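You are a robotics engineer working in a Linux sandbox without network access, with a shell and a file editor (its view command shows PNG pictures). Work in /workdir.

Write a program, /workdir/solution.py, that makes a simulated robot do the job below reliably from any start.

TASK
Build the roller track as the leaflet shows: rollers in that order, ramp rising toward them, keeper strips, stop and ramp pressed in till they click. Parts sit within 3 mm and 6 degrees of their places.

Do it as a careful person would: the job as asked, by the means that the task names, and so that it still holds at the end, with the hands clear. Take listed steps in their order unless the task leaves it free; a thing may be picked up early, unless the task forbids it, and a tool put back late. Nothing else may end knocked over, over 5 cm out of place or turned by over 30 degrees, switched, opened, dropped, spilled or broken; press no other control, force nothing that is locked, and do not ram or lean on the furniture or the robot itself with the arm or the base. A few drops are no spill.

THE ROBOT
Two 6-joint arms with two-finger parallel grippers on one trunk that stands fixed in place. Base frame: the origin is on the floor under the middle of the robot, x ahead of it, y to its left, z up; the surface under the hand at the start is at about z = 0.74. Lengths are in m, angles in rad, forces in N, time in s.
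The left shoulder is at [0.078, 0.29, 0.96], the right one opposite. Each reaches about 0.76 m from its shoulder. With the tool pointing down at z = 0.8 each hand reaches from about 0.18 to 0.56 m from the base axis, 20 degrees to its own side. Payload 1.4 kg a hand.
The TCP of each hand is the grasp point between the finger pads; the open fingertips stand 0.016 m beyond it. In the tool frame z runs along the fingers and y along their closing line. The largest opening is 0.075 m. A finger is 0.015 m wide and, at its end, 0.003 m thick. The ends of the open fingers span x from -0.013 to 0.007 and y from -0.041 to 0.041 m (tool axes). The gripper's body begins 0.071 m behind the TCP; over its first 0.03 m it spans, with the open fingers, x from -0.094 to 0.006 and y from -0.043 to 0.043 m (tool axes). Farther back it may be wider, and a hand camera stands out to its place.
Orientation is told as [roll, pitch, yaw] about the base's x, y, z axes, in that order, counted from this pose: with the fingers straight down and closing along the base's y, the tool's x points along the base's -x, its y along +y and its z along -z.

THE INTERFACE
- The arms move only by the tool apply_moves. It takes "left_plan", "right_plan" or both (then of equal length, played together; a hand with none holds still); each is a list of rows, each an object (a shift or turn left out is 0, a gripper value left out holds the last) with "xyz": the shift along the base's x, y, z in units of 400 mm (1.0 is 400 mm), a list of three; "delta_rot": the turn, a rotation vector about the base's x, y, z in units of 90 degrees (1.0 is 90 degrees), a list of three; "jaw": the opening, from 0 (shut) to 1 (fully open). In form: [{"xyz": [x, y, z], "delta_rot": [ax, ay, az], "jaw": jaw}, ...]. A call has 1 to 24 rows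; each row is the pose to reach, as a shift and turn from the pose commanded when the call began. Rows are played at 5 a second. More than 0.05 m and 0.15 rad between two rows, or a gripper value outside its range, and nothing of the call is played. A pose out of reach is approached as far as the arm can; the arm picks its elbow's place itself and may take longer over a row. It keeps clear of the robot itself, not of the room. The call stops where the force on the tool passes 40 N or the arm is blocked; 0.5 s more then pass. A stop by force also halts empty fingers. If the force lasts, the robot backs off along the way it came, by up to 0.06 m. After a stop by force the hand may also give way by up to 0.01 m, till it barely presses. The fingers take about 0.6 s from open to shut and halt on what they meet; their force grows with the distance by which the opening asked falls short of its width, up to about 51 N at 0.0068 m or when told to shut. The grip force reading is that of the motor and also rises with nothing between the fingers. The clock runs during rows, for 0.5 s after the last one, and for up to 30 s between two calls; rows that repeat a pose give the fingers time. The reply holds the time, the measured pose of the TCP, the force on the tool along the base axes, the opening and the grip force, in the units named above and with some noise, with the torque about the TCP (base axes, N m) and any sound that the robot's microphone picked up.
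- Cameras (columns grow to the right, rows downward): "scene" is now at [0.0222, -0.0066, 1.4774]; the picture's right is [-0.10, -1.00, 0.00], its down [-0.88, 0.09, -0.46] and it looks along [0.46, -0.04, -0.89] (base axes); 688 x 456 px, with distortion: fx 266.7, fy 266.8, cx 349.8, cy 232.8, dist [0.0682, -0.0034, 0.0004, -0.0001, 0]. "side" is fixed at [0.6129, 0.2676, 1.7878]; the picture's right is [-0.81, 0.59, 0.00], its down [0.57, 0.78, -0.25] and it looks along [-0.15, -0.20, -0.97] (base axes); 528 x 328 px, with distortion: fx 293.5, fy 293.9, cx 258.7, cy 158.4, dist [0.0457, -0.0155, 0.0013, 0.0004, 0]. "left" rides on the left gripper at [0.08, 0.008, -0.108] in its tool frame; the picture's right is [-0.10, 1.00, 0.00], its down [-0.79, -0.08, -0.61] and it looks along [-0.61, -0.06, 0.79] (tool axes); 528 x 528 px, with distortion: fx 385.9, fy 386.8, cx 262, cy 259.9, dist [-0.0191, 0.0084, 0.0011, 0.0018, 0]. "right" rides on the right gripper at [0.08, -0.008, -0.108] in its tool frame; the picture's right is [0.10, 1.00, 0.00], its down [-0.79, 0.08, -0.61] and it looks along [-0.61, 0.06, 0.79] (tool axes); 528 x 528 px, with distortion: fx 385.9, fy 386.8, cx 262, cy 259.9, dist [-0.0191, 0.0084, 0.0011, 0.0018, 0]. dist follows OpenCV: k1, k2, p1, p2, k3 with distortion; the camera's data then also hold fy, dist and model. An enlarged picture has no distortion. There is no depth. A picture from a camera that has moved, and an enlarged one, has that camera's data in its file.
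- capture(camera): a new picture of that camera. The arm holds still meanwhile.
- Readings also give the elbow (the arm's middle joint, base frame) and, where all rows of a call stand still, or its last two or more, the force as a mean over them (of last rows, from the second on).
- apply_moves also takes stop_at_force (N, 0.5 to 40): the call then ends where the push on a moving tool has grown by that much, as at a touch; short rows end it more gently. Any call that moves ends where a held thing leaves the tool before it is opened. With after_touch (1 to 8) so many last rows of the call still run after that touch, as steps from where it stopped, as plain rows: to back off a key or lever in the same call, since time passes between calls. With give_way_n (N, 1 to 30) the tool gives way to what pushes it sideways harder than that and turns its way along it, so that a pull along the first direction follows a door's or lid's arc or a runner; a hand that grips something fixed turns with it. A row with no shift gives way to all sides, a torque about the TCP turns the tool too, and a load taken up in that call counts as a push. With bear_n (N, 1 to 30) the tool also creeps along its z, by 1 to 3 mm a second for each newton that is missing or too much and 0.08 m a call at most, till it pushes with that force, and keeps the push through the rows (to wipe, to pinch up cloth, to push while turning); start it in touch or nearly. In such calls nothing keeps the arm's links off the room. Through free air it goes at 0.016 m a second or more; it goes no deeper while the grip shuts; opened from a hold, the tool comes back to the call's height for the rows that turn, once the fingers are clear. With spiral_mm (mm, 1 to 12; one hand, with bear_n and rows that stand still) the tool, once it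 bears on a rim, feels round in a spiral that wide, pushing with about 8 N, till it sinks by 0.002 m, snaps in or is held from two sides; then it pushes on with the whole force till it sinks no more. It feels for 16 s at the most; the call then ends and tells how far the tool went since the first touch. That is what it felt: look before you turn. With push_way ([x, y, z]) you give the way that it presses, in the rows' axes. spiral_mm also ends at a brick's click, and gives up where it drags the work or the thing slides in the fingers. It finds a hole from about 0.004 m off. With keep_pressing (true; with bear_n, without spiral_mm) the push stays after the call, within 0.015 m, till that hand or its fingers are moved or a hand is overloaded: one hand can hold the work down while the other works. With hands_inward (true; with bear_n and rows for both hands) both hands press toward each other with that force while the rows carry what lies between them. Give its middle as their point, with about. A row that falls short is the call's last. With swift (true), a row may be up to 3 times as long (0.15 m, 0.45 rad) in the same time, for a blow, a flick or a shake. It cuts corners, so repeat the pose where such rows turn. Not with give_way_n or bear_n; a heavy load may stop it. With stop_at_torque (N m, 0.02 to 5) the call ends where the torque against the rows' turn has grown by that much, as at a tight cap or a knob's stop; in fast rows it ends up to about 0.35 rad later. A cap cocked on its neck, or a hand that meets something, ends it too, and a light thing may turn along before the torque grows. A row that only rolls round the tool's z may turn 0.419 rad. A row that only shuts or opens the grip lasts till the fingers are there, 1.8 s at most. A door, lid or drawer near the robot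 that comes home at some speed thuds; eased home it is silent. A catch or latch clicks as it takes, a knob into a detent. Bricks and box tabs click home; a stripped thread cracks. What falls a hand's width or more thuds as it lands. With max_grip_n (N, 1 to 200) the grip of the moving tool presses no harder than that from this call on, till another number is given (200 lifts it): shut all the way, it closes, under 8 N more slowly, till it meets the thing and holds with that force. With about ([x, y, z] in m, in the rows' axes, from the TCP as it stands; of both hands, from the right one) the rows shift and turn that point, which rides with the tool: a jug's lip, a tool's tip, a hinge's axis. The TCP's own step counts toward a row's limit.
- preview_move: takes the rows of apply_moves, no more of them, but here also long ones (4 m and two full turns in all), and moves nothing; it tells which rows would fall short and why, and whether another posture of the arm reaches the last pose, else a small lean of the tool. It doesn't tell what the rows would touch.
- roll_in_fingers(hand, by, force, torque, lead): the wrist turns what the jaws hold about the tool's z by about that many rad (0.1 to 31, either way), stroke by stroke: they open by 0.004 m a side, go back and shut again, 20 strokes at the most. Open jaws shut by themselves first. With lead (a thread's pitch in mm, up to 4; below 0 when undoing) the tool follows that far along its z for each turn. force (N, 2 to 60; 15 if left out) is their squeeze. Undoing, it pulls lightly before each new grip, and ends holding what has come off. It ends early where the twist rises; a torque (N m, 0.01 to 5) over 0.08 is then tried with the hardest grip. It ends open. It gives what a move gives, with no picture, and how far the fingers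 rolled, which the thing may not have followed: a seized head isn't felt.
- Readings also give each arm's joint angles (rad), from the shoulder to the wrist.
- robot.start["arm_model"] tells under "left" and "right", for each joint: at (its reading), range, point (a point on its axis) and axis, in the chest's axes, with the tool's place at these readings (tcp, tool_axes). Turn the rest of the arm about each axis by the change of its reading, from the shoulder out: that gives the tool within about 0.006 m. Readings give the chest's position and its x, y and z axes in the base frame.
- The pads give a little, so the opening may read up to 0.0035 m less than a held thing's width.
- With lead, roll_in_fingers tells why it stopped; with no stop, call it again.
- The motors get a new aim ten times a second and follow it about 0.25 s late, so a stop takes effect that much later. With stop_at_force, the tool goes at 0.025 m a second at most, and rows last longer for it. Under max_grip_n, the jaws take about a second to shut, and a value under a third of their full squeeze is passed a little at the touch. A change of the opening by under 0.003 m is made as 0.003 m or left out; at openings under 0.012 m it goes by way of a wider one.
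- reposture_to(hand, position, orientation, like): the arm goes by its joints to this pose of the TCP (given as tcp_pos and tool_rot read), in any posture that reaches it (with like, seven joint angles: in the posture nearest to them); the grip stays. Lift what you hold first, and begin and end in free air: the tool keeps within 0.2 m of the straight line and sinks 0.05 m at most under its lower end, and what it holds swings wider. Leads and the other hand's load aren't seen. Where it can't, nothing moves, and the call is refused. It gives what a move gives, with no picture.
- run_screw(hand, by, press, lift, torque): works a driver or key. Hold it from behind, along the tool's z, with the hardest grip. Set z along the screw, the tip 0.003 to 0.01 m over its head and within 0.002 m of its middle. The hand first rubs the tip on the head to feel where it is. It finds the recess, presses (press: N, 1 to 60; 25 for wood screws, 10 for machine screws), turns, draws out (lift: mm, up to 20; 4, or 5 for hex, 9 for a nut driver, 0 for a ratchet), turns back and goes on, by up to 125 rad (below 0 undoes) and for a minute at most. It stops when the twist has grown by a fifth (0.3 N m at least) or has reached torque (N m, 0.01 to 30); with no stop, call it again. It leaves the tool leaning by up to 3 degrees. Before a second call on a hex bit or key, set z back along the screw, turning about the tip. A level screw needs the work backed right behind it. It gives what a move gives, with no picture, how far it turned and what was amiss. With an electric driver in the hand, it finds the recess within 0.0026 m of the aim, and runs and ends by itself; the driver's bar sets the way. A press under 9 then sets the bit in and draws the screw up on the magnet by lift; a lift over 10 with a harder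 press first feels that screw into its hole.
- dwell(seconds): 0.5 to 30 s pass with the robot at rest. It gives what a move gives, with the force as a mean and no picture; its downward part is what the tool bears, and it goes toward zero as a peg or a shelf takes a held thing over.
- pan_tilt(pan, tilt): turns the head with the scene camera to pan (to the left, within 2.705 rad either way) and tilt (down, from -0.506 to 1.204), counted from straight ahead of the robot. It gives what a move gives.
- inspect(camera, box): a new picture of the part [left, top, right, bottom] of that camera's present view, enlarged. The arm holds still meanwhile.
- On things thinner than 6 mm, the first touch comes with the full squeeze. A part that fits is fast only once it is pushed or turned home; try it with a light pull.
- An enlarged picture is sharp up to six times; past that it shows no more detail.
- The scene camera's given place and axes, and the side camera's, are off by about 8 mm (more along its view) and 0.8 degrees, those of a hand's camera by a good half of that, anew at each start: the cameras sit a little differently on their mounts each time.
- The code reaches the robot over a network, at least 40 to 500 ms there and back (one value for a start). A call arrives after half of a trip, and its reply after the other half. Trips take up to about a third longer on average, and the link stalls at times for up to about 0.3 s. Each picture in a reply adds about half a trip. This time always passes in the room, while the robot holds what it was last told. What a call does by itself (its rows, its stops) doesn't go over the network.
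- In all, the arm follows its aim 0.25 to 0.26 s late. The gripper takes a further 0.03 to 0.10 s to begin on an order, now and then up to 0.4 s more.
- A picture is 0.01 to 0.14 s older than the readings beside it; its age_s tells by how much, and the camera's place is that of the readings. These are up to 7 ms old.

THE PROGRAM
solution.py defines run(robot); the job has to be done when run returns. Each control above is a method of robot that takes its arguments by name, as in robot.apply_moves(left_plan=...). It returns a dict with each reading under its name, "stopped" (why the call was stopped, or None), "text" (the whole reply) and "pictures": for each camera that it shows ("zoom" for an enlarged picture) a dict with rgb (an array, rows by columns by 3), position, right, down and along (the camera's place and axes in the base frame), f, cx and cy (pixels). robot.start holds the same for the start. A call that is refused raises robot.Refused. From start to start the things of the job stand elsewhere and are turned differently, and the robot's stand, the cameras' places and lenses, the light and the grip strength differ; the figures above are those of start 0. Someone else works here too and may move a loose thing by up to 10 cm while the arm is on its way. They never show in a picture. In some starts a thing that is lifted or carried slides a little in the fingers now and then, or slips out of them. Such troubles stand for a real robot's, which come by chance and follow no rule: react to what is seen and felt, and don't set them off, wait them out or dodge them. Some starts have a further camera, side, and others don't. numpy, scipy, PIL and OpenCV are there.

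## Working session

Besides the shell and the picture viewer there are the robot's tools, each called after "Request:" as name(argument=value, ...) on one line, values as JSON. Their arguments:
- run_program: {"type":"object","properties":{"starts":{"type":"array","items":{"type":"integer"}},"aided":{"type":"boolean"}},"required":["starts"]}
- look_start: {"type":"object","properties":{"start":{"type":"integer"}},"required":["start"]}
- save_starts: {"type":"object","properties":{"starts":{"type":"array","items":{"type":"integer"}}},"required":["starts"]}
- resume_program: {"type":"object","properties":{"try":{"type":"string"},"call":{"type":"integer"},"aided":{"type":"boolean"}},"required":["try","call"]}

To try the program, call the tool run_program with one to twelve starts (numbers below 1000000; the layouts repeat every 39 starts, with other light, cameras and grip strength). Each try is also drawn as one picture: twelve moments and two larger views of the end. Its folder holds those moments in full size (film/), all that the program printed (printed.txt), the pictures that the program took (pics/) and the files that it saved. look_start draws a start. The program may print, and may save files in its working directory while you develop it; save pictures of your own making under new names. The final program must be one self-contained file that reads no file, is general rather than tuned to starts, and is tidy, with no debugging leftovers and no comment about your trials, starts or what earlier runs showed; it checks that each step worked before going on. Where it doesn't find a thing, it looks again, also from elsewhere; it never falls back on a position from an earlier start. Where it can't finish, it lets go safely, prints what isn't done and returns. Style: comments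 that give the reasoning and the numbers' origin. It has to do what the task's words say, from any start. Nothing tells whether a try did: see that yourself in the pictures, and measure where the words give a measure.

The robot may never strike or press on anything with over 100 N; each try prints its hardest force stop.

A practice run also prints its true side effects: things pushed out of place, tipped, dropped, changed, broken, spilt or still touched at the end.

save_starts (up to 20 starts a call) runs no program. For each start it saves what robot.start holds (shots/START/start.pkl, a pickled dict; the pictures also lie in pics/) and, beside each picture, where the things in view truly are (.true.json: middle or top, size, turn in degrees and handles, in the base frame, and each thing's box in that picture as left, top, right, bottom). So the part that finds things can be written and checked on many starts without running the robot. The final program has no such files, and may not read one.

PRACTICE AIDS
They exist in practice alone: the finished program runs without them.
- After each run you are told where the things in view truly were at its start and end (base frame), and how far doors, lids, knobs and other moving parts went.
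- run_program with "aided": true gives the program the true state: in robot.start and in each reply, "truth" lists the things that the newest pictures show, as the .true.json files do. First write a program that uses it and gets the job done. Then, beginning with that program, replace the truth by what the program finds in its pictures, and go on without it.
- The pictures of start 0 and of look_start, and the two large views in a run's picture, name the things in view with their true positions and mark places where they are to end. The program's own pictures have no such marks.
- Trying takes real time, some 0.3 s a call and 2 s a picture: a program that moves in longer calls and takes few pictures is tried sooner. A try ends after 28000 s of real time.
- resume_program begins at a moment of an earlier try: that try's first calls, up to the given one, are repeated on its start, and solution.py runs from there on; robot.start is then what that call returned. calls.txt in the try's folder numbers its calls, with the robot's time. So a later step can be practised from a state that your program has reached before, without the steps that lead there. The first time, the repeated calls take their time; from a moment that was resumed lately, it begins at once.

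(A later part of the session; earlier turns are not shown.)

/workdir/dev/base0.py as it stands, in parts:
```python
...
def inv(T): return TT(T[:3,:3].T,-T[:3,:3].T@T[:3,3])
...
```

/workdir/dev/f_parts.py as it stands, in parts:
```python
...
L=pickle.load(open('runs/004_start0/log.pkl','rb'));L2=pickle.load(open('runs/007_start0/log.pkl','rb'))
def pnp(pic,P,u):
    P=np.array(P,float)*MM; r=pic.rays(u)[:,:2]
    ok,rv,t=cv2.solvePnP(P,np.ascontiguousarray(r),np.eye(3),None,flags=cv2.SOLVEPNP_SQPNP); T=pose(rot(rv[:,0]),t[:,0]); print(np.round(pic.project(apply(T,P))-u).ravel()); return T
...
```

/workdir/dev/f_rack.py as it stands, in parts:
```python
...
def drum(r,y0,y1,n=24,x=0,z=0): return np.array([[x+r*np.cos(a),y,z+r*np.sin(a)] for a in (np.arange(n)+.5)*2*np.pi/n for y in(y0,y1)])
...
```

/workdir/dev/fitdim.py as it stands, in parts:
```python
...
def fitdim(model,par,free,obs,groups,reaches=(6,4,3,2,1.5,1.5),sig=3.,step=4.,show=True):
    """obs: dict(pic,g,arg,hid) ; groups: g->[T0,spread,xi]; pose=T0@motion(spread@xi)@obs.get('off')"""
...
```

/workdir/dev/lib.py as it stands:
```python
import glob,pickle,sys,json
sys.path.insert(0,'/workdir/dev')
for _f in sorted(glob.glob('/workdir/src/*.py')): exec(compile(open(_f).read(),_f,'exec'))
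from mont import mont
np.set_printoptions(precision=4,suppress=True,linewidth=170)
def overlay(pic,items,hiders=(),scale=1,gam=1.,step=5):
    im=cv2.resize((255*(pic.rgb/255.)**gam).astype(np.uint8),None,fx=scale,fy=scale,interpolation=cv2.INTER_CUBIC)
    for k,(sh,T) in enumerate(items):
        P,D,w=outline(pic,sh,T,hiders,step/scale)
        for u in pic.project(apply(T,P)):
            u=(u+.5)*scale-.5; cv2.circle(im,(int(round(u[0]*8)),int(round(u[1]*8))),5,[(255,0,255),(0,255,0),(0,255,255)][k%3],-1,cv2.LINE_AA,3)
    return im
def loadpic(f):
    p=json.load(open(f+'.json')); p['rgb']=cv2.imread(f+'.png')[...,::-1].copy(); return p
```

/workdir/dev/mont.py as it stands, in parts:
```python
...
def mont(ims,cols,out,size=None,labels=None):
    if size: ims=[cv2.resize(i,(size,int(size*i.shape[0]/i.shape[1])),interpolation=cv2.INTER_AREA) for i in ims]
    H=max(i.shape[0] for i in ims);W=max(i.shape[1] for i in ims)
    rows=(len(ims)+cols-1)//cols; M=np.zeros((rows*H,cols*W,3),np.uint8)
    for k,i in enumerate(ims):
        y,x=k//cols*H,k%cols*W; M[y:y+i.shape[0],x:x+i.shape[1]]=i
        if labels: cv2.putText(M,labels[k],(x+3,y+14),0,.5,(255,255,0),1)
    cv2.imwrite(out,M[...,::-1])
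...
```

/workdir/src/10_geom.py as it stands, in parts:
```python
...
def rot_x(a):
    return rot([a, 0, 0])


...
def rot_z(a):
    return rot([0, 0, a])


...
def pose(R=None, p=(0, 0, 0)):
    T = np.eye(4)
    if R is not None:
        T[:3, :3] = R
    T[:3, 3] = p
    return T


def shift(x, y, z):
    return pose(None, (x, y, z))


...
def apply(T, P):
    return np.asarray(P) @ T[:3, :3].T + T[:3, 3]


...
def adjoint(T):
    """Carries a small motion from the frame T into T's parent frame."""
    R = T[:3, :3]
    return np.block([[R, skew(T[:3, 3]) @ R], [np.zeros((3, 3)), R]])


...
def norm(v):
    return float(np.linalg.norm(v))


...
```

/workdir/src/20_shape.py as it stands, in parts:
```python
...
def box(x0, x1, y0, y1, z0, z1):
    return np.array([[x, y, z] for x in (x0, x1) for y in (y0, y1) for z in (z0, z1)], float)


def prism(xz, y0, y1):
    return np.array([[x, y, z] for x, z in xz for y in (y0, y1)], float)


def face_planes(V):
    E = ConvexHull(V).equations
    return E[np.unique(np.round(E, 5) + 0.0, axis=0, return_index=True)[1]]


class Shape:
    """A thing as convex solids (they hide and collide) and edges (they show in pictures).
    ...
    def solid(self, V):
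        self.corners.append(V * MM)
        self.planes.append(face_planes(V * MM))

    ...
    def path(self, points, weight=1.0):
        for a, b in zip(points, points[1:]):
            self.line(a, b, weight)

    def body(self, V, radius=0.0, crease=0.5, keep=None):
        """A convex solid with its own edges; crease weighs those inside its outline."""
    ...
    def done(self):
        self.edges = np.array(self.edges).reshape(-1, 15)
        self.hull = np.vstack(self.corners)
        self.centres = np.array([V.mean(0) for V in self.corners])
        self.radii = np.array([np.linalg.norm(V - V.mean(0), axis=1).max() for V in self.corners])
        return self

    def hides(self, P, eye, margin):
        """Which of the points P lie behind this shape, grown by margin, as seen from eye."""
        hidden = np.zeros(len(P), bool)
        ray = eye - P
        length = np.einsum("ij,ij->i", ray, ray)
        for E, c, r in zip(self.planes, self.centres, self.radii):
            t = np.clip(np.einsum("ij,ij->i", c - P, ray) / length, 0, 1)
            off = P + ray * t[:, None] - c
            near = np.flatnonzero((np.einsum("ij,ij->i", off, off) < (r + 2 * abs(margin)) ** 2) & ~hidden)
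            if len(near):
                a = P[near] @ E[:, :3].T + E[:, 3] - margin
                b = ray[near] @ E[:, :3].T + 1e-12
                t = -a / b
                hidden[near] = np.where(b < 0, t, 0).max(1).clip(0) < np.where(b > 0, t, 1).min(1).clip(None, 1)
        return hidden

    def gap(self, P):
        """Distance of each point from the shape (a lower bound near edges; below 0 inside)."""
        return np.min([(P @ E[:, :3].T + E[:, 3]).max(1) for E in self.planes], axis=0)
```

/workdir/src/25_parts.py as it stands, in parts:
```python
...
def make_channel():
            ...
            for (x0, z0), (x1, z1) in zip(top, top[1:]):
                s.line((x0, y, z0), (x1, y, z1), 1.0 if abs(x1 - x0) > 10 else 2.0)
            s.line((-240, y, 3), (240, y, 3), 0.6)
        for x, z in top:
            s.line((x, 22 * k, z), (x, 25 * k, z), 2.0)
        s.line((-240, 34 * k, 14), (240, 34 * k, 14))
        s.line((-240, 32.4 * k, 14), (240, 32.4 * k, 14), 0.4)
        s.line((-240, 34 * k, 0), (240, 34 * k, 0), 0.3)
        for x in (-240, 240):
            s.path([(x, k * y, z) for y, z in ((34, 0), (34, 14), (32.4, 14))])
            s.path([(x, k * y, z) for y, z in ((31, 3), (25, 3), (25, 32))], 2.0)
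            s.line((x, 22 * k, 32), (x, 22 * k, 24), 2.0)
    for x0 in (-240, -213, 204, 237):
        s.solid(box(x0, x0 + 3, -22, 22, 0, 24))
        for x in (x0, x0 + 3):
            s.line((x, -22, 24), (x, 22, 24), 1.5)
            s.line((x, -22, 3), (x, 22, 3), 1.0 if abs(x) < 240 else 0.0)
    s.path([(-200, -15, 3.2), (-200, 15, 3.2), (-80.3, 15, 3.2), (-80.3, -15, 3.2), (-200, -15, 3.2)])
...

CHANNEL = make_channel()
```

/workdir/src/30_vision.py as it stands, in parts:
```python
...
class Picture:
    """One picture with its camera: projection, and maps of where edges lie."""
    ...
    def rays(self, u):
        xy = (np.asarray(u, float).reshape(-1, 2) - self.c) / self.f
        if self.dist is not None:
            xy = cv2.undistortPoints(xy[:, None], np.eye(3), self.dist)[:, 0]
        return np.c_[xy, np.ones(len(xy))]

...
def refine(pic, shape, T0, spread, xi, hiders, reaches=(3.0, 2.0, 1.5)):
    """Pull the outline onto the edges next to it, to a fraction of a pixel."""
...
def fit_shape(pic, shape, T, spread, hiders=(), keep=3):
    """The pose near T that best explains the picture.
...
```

View /tmp/m.png

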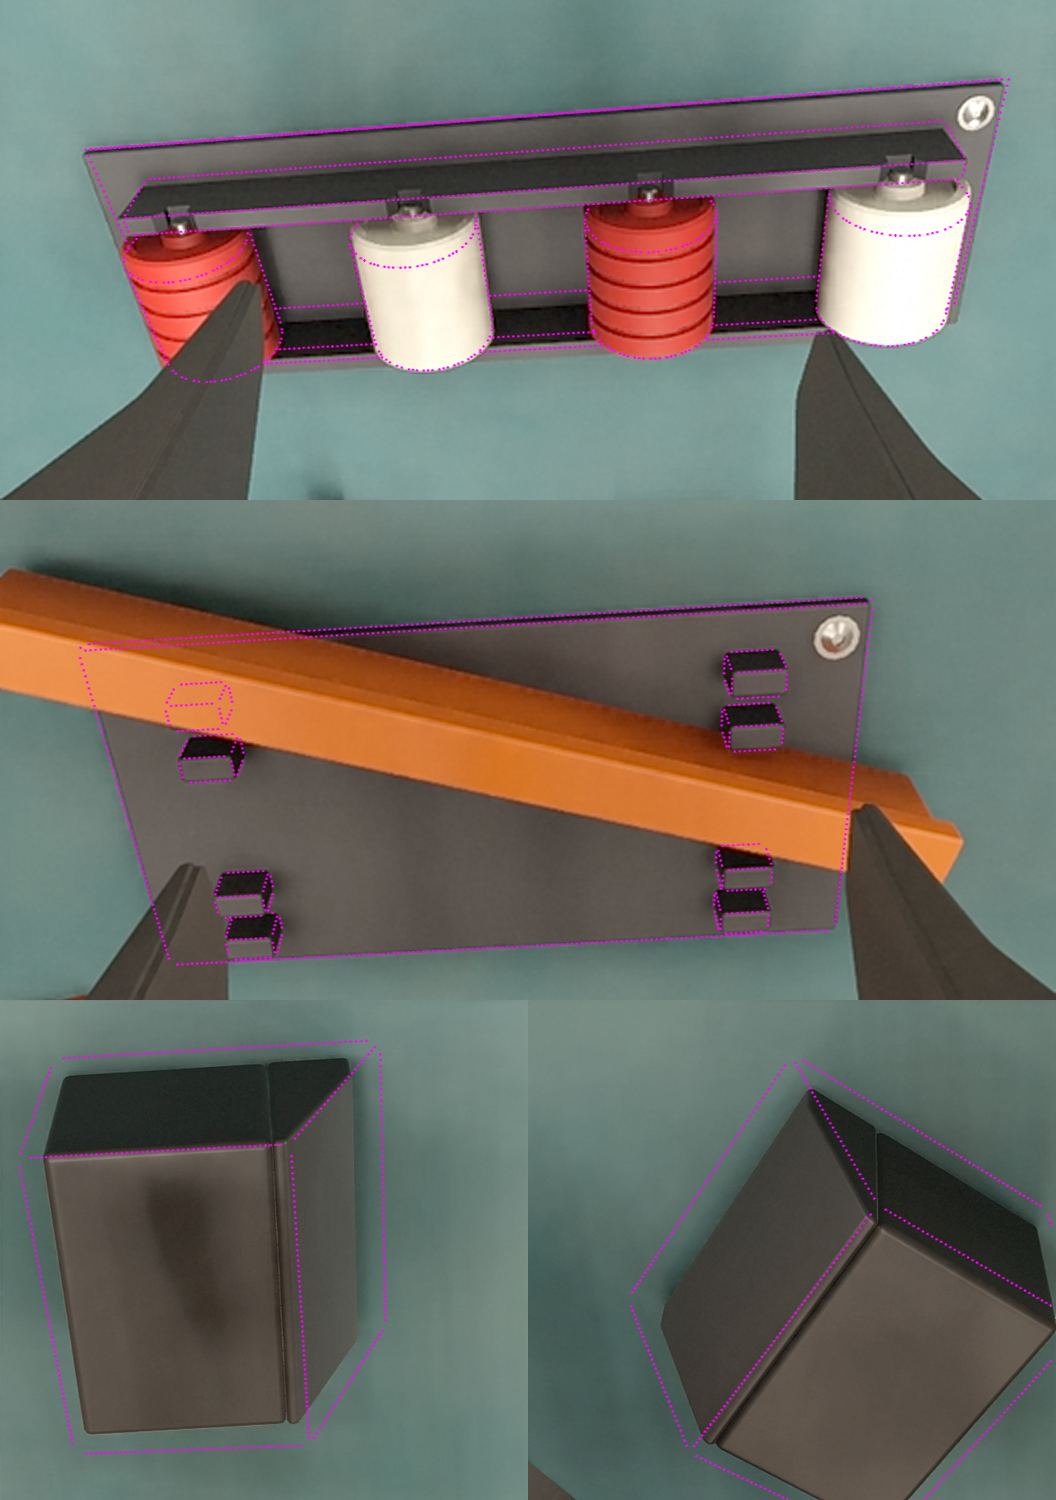

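```bash
cd /workdir && cat > dev/t.py <<'E'
exec(open('/workdir/dev/f_rack.py').read().split("if __name__")[0])
import itertools
ps=[Picture(l['pic'],'r') for l in (L[25],L[27],L[29])]
Ts=[pnp(ps[0],[(14.5,-21.5,0),(14.5,21.5,0),(-14.5,-21.5,0),(14.5,-21.5,28),(14.5,21.5,28),(-14.5,-21.5,41)],[(45,156),(86,434),(65,76),(272,141),(287,423),(348,58)]),
        pnp(ps[1],[(14.5,-21.5,0),(14.5,21.5,0),(14.5,-21.5,28),(14.5,21.5,28),(-14.5,-21.5,41),(-14.5,21.5,41)],[(127,502),(411,492),(98,355),(413,343),(104,168),(402,153)]),
        pnp(ps[2],[(14.5,21.5,0),(14.5,-21.5,28),(14.5,21.5,28),(-14.5,21.5,0),(-14.5,21.5,41),(-14.5,-21.5,41)],[(527,325),(187,445),(350,224),(508,226),(283,88),(133,322)])]
def ramp(q):
    s=Shape(); s.body(prism([(-q['x'],0),(q['x'],0),(q['x'],q['z0']),(-q['x'],q['z1'])],-21.6,21.6),q['r'],0); return s.done()
def fit(p,sh,T,re=(12,8,5,3,2)): return refine(p,sh,T,np.diag([.003]*3+[.03]*3),np.zeros(6),(),re)
R=[]
for x,z0,z1,r in itertools.product((14.3,14.6),(29,29.7,30.4),(40.3,41,41.7),(.6,1.2)):
    sh=ramp(dict(x=x,z0=z0,z1=z1,r=r)); R.append((np.mean([fit(p,sh,T).share for p,T in zip(ps,Ts)]),x,z0,z1,r))
R.sort(reverse=True); print(np.array(R[:6])); sh=ramp(dict(zip(('x','z0','z1','r'),R[0][1:])))
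ims=[overlay(p,[(sh,fit(p,sh,T).T)],gam=.6) for p,T in zip(ps[::2],Ts[::2])]
def roller(q):
    s=Shape(); s.body(drum(18.08,-q['l'],q['l']),q['r'],.4); s.body(drum(q['hr'],-q['hl'],q['hl'],12),0,.3); s.body(drum(q['pr'],-24,24,12),.0,.5); return s.done()
ps=[Picture(l['pic'],'r') for l in (L2[14],L2[15])]; q=dict(l=20.,r=1.,hr=7.,hl=21.5,pr=3.)
W=[shift(.372,-.335,.763),shift(.305,-.335,.763)]; Ts=[]
for p,w,u in zip(ps,W,((316,200),(300,228))):
    T=inv(p.told)@w; T[:3,3]=p.rays(u)[0]*T[2,3]; T=fit_shape(p,roller(q),T,np.diag([.004]*3+[.04,0,.04])).T; Ts.append(fit(p,roller(q),T,(6,4,3)).T)
obs=[dict(pic=p,g=i) for i,p in enumerate(ps)]; q=fitdim(roller,q,list(q),obs,{i:[T,np.diag([.003]*3+[.03,0.001,.03])] for i,T in enumerate(Ts)},sig=1)
ims+=[overlay(o['pic'],[(roller(q),o['T'])],gam=.7) for o in obs]
def strip(q):
    s=Shape(); s.body(box(-101,101,-q['w'],q['w'],0,q['z']),q['r'],.4); s.body(box(-101,101,q['h0'],q['h1'],q['z'],38),q['r'],.4); return s.done()
ps=[Picture(l['pic'],'r') for l in (L2[17],L2[19])]; q=dict(w=2.5,z=30.,r=.8,h0=-6.5,h1=6.5)
Ts=[pnp(ps[0],[(101,2.5,0),(101,-2.5,0),(101,6.5,30),(101,-6.5,30),(101,6.5,38),(101,-6.5,38),(101,2.5,30)][:6]+[(75,6.5,38)],[(324,112),(285,110),(340,320),(236,311),(337,379),(231,368),(298,528)]) ]
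T=inv(ps[0].told)@pose(rot_z(-np.pi/2),[.49,-.135,.744]); T[:3,3]+=ps[0].rays((286,345))[0]*apply(T,[.101,0,.034])[2]-apply(T,[.101,0,.034]); Ts=[fit_shape(ps[0],strip(q),T,adjoint(shift(.101,0,.03))@np.diag([.005]*3+[.05]*3)).T]
T=inv(ps[1].told)@pose(rot_z(101*DEG)@rot_x(82*DEG),[.603,-.068,.745])@shift(0,0,-.019); e=[-.101,0,.034]; T[:3,3]+=ps[1].rays((191,241))[0]*apply(T,e)[2]-apply(T,e); Ts.append(fit_shape(ps[1],strip(q),T,adjoint(shift(*e))@np.diag([.005]*3+[.05]*3)).T)
obs=[dict(pic=p,g=i) for i,p in enumerate(ps)]; q=fitdim(strip,q,list(q),obs,{i:[T,S] for i,T in enumerate(Ts)},sig=1)
ims+=[overlay(o['pic'],[(strip(q),o['T'])],gam=.7) for o in obs]
mont(ims,3,'/tmp/m.png')
E
python3 dev/t.py
```

```text
[ 4. -1.  3.  3. -1. -1. -3. -0. -4.  1.  1. -1.]
[-1.  2. -0.  1.  2.  1. -1. -0.  3. -2. -2. -2.]
[-0. -2.  2.  7.  2. -5.  1.  5. -6.  2.  2. -8.]
[[ 0.7652 14.6    30.4    40.3     0.6   ]
 [ 0.7591 14.3    29.     40.3     1.2   ]
 [ 0.7576 14.6    29.7    41.      0.6   ]
 [ 0.7541 14.3    29.7    41.      0.6   ]
 [ 0.7476 14.6    30.4    41.      0.6   ]
 [ 0.7464 14.6    30.4    41.      1.2   ]]
l=20.08(0.02) r=1.26(0.07) hr=7.03(0.04) hl=21.41(0.02) pr=2.74(0.03)
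med res 0.20 share [0.53 0.56 0.67 0.78]
[ 2.  1. -4. -3.  1.  8. -2.  1. -1. -0.  1. -6.  2. -1.]
w=2.63(0.02) z=29.87(0.03) r=0.95(0.06) h0=-6.49(0.04) h1=6.67(0.03)
med res 0.19 share [0.66 0.68 0.77 0.86]
```

View /tmp/m.png

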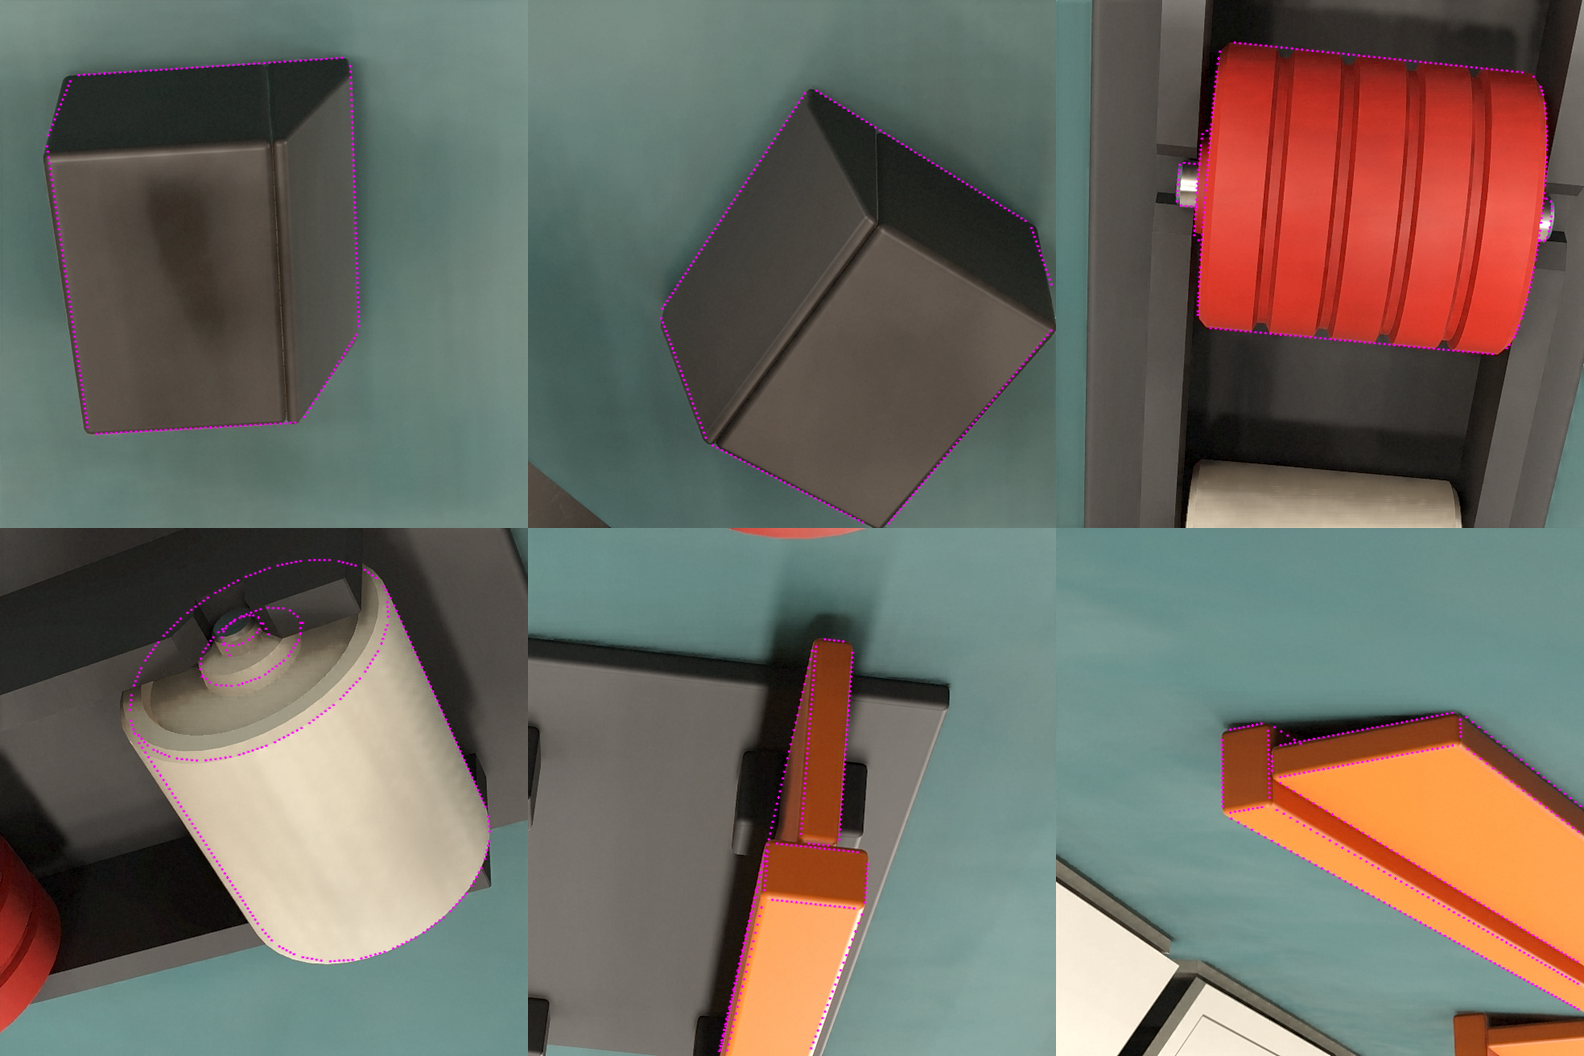

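```bash
cd /workdir
python3 - <<'E'
s=open('src/20_shape.py').read()
s=s.replace('''def face_planes(V):''','''def drum(radius, y0, y1, facets):
    angles = (np.arange(facets) + 0.5) * 2 * np.pi / facets
    return prism(radius * np.c_[np.cos(angles), np.sin(angles)], y0, y1)


def face_planes(V):''')
s=s.replace('''    def hides(self, P, eye, margin):''','''    def skin(self, spacing):
        """Points spread over the solids' faces, about spacing apart, with the corners."""
        points = [self.hull]
        for V, E in zip(self.corners, self.planes):
            for plane in E:
                face = V[np.abs(V @ plane[:3] + plane[3]) < 2e-5]
                axes = np.linalg.svd(face - face.mean(0))[2][:2]
                flat = (face - face[0]) @ axes.T
                a, b = [np.linspace(lo, hi, int((hi - lo) / spacing) + 2) for lo, hi in zip(flat.min(0), flat.max(0))]
                P = face[0] + np.stack(np.meshgrid(a, b), -1).reshape(-1, 2) @ axes
                points.append(P[(P @ E[:, :3].T + E[:, 3]).max(1) < 2e-5])
                ring = face[cv2.convexHull(flat.astype(np.float32), returnPoints=False)[:, 0]]
                points += [np.linspace(p, q, int(norm(q - p) / spacing) + 2) for p, q in zip(ring, np.roll(ring, 1, 0))]
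        P = np.vstack(points)
        P = P[self.gap(P) > -0.2 * MM]
        return P[np.unique(np.round(P / (0.6 * spacing)), axis=0, return_index=True)[1]]

    def hides(self, P, eye, margin):''')
open('src/20_shape.py','w').write(s)
s=open('src/25_parts.py').read()
s=s.replace('''        for x in (-240, 240):
            s.path([(x, k * y, z) for y, z in ((34, 0)''','''        for x in (-206, 0, 206):  # roofed blocks in the groove; a strip goes between two of them
            s.solid(prism([(x - 2, 0), (x - 2, 17), (x, 21), (x + 2, 17), (x + 2, 0)], 25 * k, 31 * k))
        for x in (-240, 240):
            s.path([(x, k * y, z) for y, z in ((34, 0)''')
s=s.replace('''CHANNEL = make_channel()
''','''def make_roller():
    """Origin in its middle, axle along y."""
    s = Shape()
    s.body(drum(18.08, -20, 20, 24), 1.0, 0.3)
    s.solid(drum(7, -21.5, 21.5, 8))
    s.body(drum(3, -24, 24, 8), 0.0, 0.3)
    return s.done()


def make_strip():
    """Origin under the middle of the web, length along x, head up."""
    s = Shape()
    s.body(box(-101, 101, -2.6, 2.6, 0, 30), 0.9, 0.4)
    s.body(box(-101, 101, -6.6, 6.6, 30, 38), 0.9, 0.4)
    s.edges = [np.r_[e[:13], e[13:] * (1 if abs(e[3] - e[0]) > 0.1 else 3)] for e in s.edges]
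    return s.done()


def make_stop():
    """Origin under the middle of the foot, the rubber pad facing +x."""
    s = Shape()
    s.body(box(-11.5, 11.5, -21.6, 21.6, 0, 29.2), 0.5, 0.4)
    s.body(box(-9.5, 9.4, -25, 25, 29.2, 70), 3.6, 0.0)
    s.solid(box(9.4, 10.4, -17, 17, 45.6, 64))
    s.path([(10.4, y, z) for y, z in ((-17, 45.6), (17, 45.6), (17, 64), (-17, 64), (-17, 45.6))], 0.7)
    return s.done()


def make_ramp():
    """Origin under its middle, the high side facing -x."""
    s = Shape()
    s.body(prism([(-14.6, 0), (14.6, 0), (14.6, 29.7), (-14.6, 41)], -21.6, 21.6), 0.7, 0.35)
    return s.done()


def make_rack():
    """The rollers lie across it, at RACK_SEATS along x."""
    s = Shape()
    s.body(box(-128, 128, -37, 37, 0, 4), 1.0, 0.2)
    for k in (1, -1):
        s.body(box(-114, 114, 22 * k, 28 * k, 4, 26), 0.0, 0.3)
    return s.done()


def make_holder():
    s = Shape()
    s.body(box(-43.6, 43.6, -87, 87, 0, 4), 1.0, 0.2)
    for x in (-34.5, -21.9, 15.5, 28.1):
        for k in (1, -1):
            s.body(box(x, x + 6.4, 55.2 * k, 67.2 * k, 4, 15.5), 0.7, 0.4)
    return s.done()


CHANNEL, ROLLER, STRIP, STOP, RAMP = make_channel(), make_roller(), make_strip(), make_stop(), make_ramp()
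RACK, HOLDER = make_rack(), make_holder()
RACK_SEATS = (-99, -33, 33, 99)

# A finger's sections in the tool frame: z, x from, x to, y from, y to (y from the pad's plane).
FINGER = [(15.8, -7, 5.7, 0, 2.7), (-12.5, -30.6, 7, 0.8, 6.6), (-34, -56, 8.1, 1.8, 14.4),
          (-48, -95, 8.7, 2.4, 23), (-71, -95, 9.3, 2.8, 23)]
TIP = FINGER[0][0] * MM
FULL_GAP = 0.075


def make_gripper(gap):
    """Fingers, body and motor. Its edges are the fingers' outline as their own camera sees it."""
    s = Shape()
    g = gap / 2 / MM
    for k in (1, -1):
        cuts = [[[x, k * (g + y), z] for x in (x0, x1) for y in (y0, y1)] for z, x0, x1, y0, y1 in FINGER]
        for a, b in zip(cuts, cuts[1:]):
            s.solid(np.array(a + b))
        s.path([(x, k * (g + y), z) for x, y, z in ((-7, 0, 15.8), (5.7, 0, 15.8), (5.7, 2.7, 15.8))], 2.0)
        s.path([(x, k * (g + y), z) for x, y, z in ((5.7, 2.7, 15.8), (7, 6.6, -12.5), (9.1, 22.1, -55.3))])
        s.path([(x, k * (g + y), z) for x, y, z in ((-7, 0, 15.8), (-30.6, 0.8, -12.5), (-39, 1.3, -22.6))])
    s.solid(box(-95, 9, -43, 43, -88, -61))
    s.solid(drum(30, -200, -88, 8)[:, [0, 2, 1]] - [44, 0, 0])
    return s.done()
''')
open('src/25_parts.py','w').write(s)
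E
cat > dev/t.py <<'E'
exec(open('/workdir/dev/layouts.py').read().split("if __name__")[0])
for sh in (ROLLER,STRIP,STOP,RAMP,make_gripper(.05)): t=time.time(); print(len(sh.skin(.004)),time.time()-t)
L=pickle.load(open('runs/009_start1/log.pkl','rb')); print({k:v for k,v in L[1]['pic'].items() if k!='rgb'}); print({k:v for k,v in L[0]['pic'].items() if k!='rgb'})
C={}
for s in range(39):
    st=pickle.load(open(f'shots/{s}/start.pkl','rb'))
    for c in('scene','left','right'):
        rgb=st['pictures'][c]['rgb']; hsv=cv2.cvtColor(rgb.astype(np.float32)/255,cv2.COLOR_RGB2HSV)
        m=(abs(hsv[...,0]-180)<45)&(hsv[...,1]>.15)&(hsv[...,2]>.15); C.setdefault('mat',[]).append(np.median(hsv[m],0)); mv=C['mat'][-1][2]
        for t in json.load(open(f'shots/{s}/pics/000_{c}.true.json'))['things']:
            l,u,r,b=t['box']; x,y=(l+r)//2,(u+b)//2; n=t['name']
            if min(r-l,b-u)<12 or l<1 or u<1: continue
            w=max(1,min(r-l,b-u)//5); v=hsv[y-w:y+w+1,x-w:x+w+1].reshape(-1,3).copy(); v[:,0]=(v[:,0]+60)%360-60; v[:,2]/=mv
            if 'strip' in n or 'stop' in n or 'entry r' in n and 'roll' in n or 'brake' in n: v=v[v[:,1]>.45]
            if len(v)>5: C.setdefault(n,[]).append(np.median(v,0))
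for n,v in C.items(): print(n,len(v),*[np.round(np.percentile(np.array(v)[:,k],[1,5,50,95,99]),2) for k in range(3)])
E
python3 dev/t.py
```

```text
719 0.01055002212524414
1692 0.003972291946411133
950 0.004500627517700195
538 0.0016503334045410156
5619 0.022643327713012695
{'position': array([ 0.0294, -0.0001,  1.484 ]), 'right': array([-0.0014, -1.    ,  0.    ]), 'down': array([-0.8413,  0.0012, -0.5406]), 'along': array([ 0.5406, -0.0008, -0.8413]), 'f': 1106.9, 'cx': 730.7, 'cy': 7.5, 'age_s': 0.132}
{'position': array([ 0.0294, -0.0001,  1.484 ]), 'right': array([-0.0014, -1.    ,  0.    ]), 'down': array([-0.8413,  0.0012, -0.5406]), 'along': array([ 0.5406, -0.0008, -0.8413]), 'f': 261.4, 'cx': 349.8, 'cy': 232.8, 'fy': 261.4, 'dist': array([ 0.0682, -0.0034,  0.0004, -0.0001,  0.    ]), 'model': 'radial', 'age_s': 0.114}Traceback (most recent call last):
  File "/workdir/dev/t.py", line 11, in <module>
    l,u,r,b=t['box']; x,y=(l+r)//2,(u+b)//2; n=t['name']
            ~^^^^^^^
KeyError: 'box'
```

```bash
cd /workdir && sed -i "s/            l,u,r,b=t\['box'\]/            if 'box' not in t: continue\n            l,u,r,b=t['box']/" dev/t.py && python3 dev/t.py | tail -12
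```

```text
{'position': array([ 0.0294, -0.0001,  1.484 ]), 'right': array([-0.0014, -1.    ,  0.    ]), 'down': array([-0.8413,  0.0012, -0.5406]), 'along': array([ 0.5406, -0.0008, -0.8413]), 'f': 1106.9, 'cx': 730.7, 'cy': 7.5, 'age_s': 0.132}
{'position': array([ 0.0294, -0.0001,  1.484 ]), 'right': array([-0.0014, -1.    ,  0.    ]), 'down': array([-0.8413,  0.0012, -0.5406]), 'along': array([ 0.5406, -0.0008, -0.8413]), 'f': 261.4, 'cx': 349.8, 'cy': 232.8, 'fy': 261.4, 'dist': array([ 0.0682, -0.0034,  0.0004, -0.0001,  0.    ]), 'model': 'radial', 'age_s': 0.114}
mat 117 [151.38 159.19 171.72 186.9  189.96] [0.24 0.25 0.3  0.36 0.38] [0.29 0.32 0.41 0.56 0.6 ]
track channel 78 [ -6.9   11.84  33.83 180.   222.68] [0.02 0.03 0.1  0.21 0.43] [0.65 1.   1.72 2.35 2.52]
plain roller 298 [ 27.13  30.    42.    80.   154.13] [0.   0.02 0.09 0.21 0.27] [0.31 1.26 2.22 2.61 2.81]
brake roller 105 [2.03 2.27 4.   4.94 5.44] [0.72 0.75 0.8  0.85 0.86] [0.77 1.32 1.86 2.17 2.24]
entry roller 76 [217.05 218.04 220.17 221.96 224.7 ] [0.57 0.59 0.64 0.71 0.77] [0.7  1.24 1.73 1.95 2.03]
keeper strip 324 [11.19 13.55 21.96 26.73 29.79] [0.5  0.61 0.87 0.97 0.99] [0.24 0.75 2.06 2.64 2.8 ]
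carton stop 66 [42.87 43.44 47.76 54.31 58.98] [0.51 0.61 0.78 0.87 0.94] [0.95 1.3  2.14 2.44 2.57]
entry ramp 64 [-11.1    2.77  30.   158.25 204.25] [0.03 0.05 0.18 0.27 0.29] [0.14 0.19 0.65 0.94 0.99]
leaflet 4 [10.06 10.3  18.   24.   24.  ] [0.12 0.12 0.18 0.22 0.22] [0.16 0.17 0.3  0.33 0.34]
track layout card 1 [35.68 35.68 35.68 35.68 35.68] [0.24 0.24 0.24 0.24 0.24] [0.44 0.44 0.44 0.44 0.44]
```

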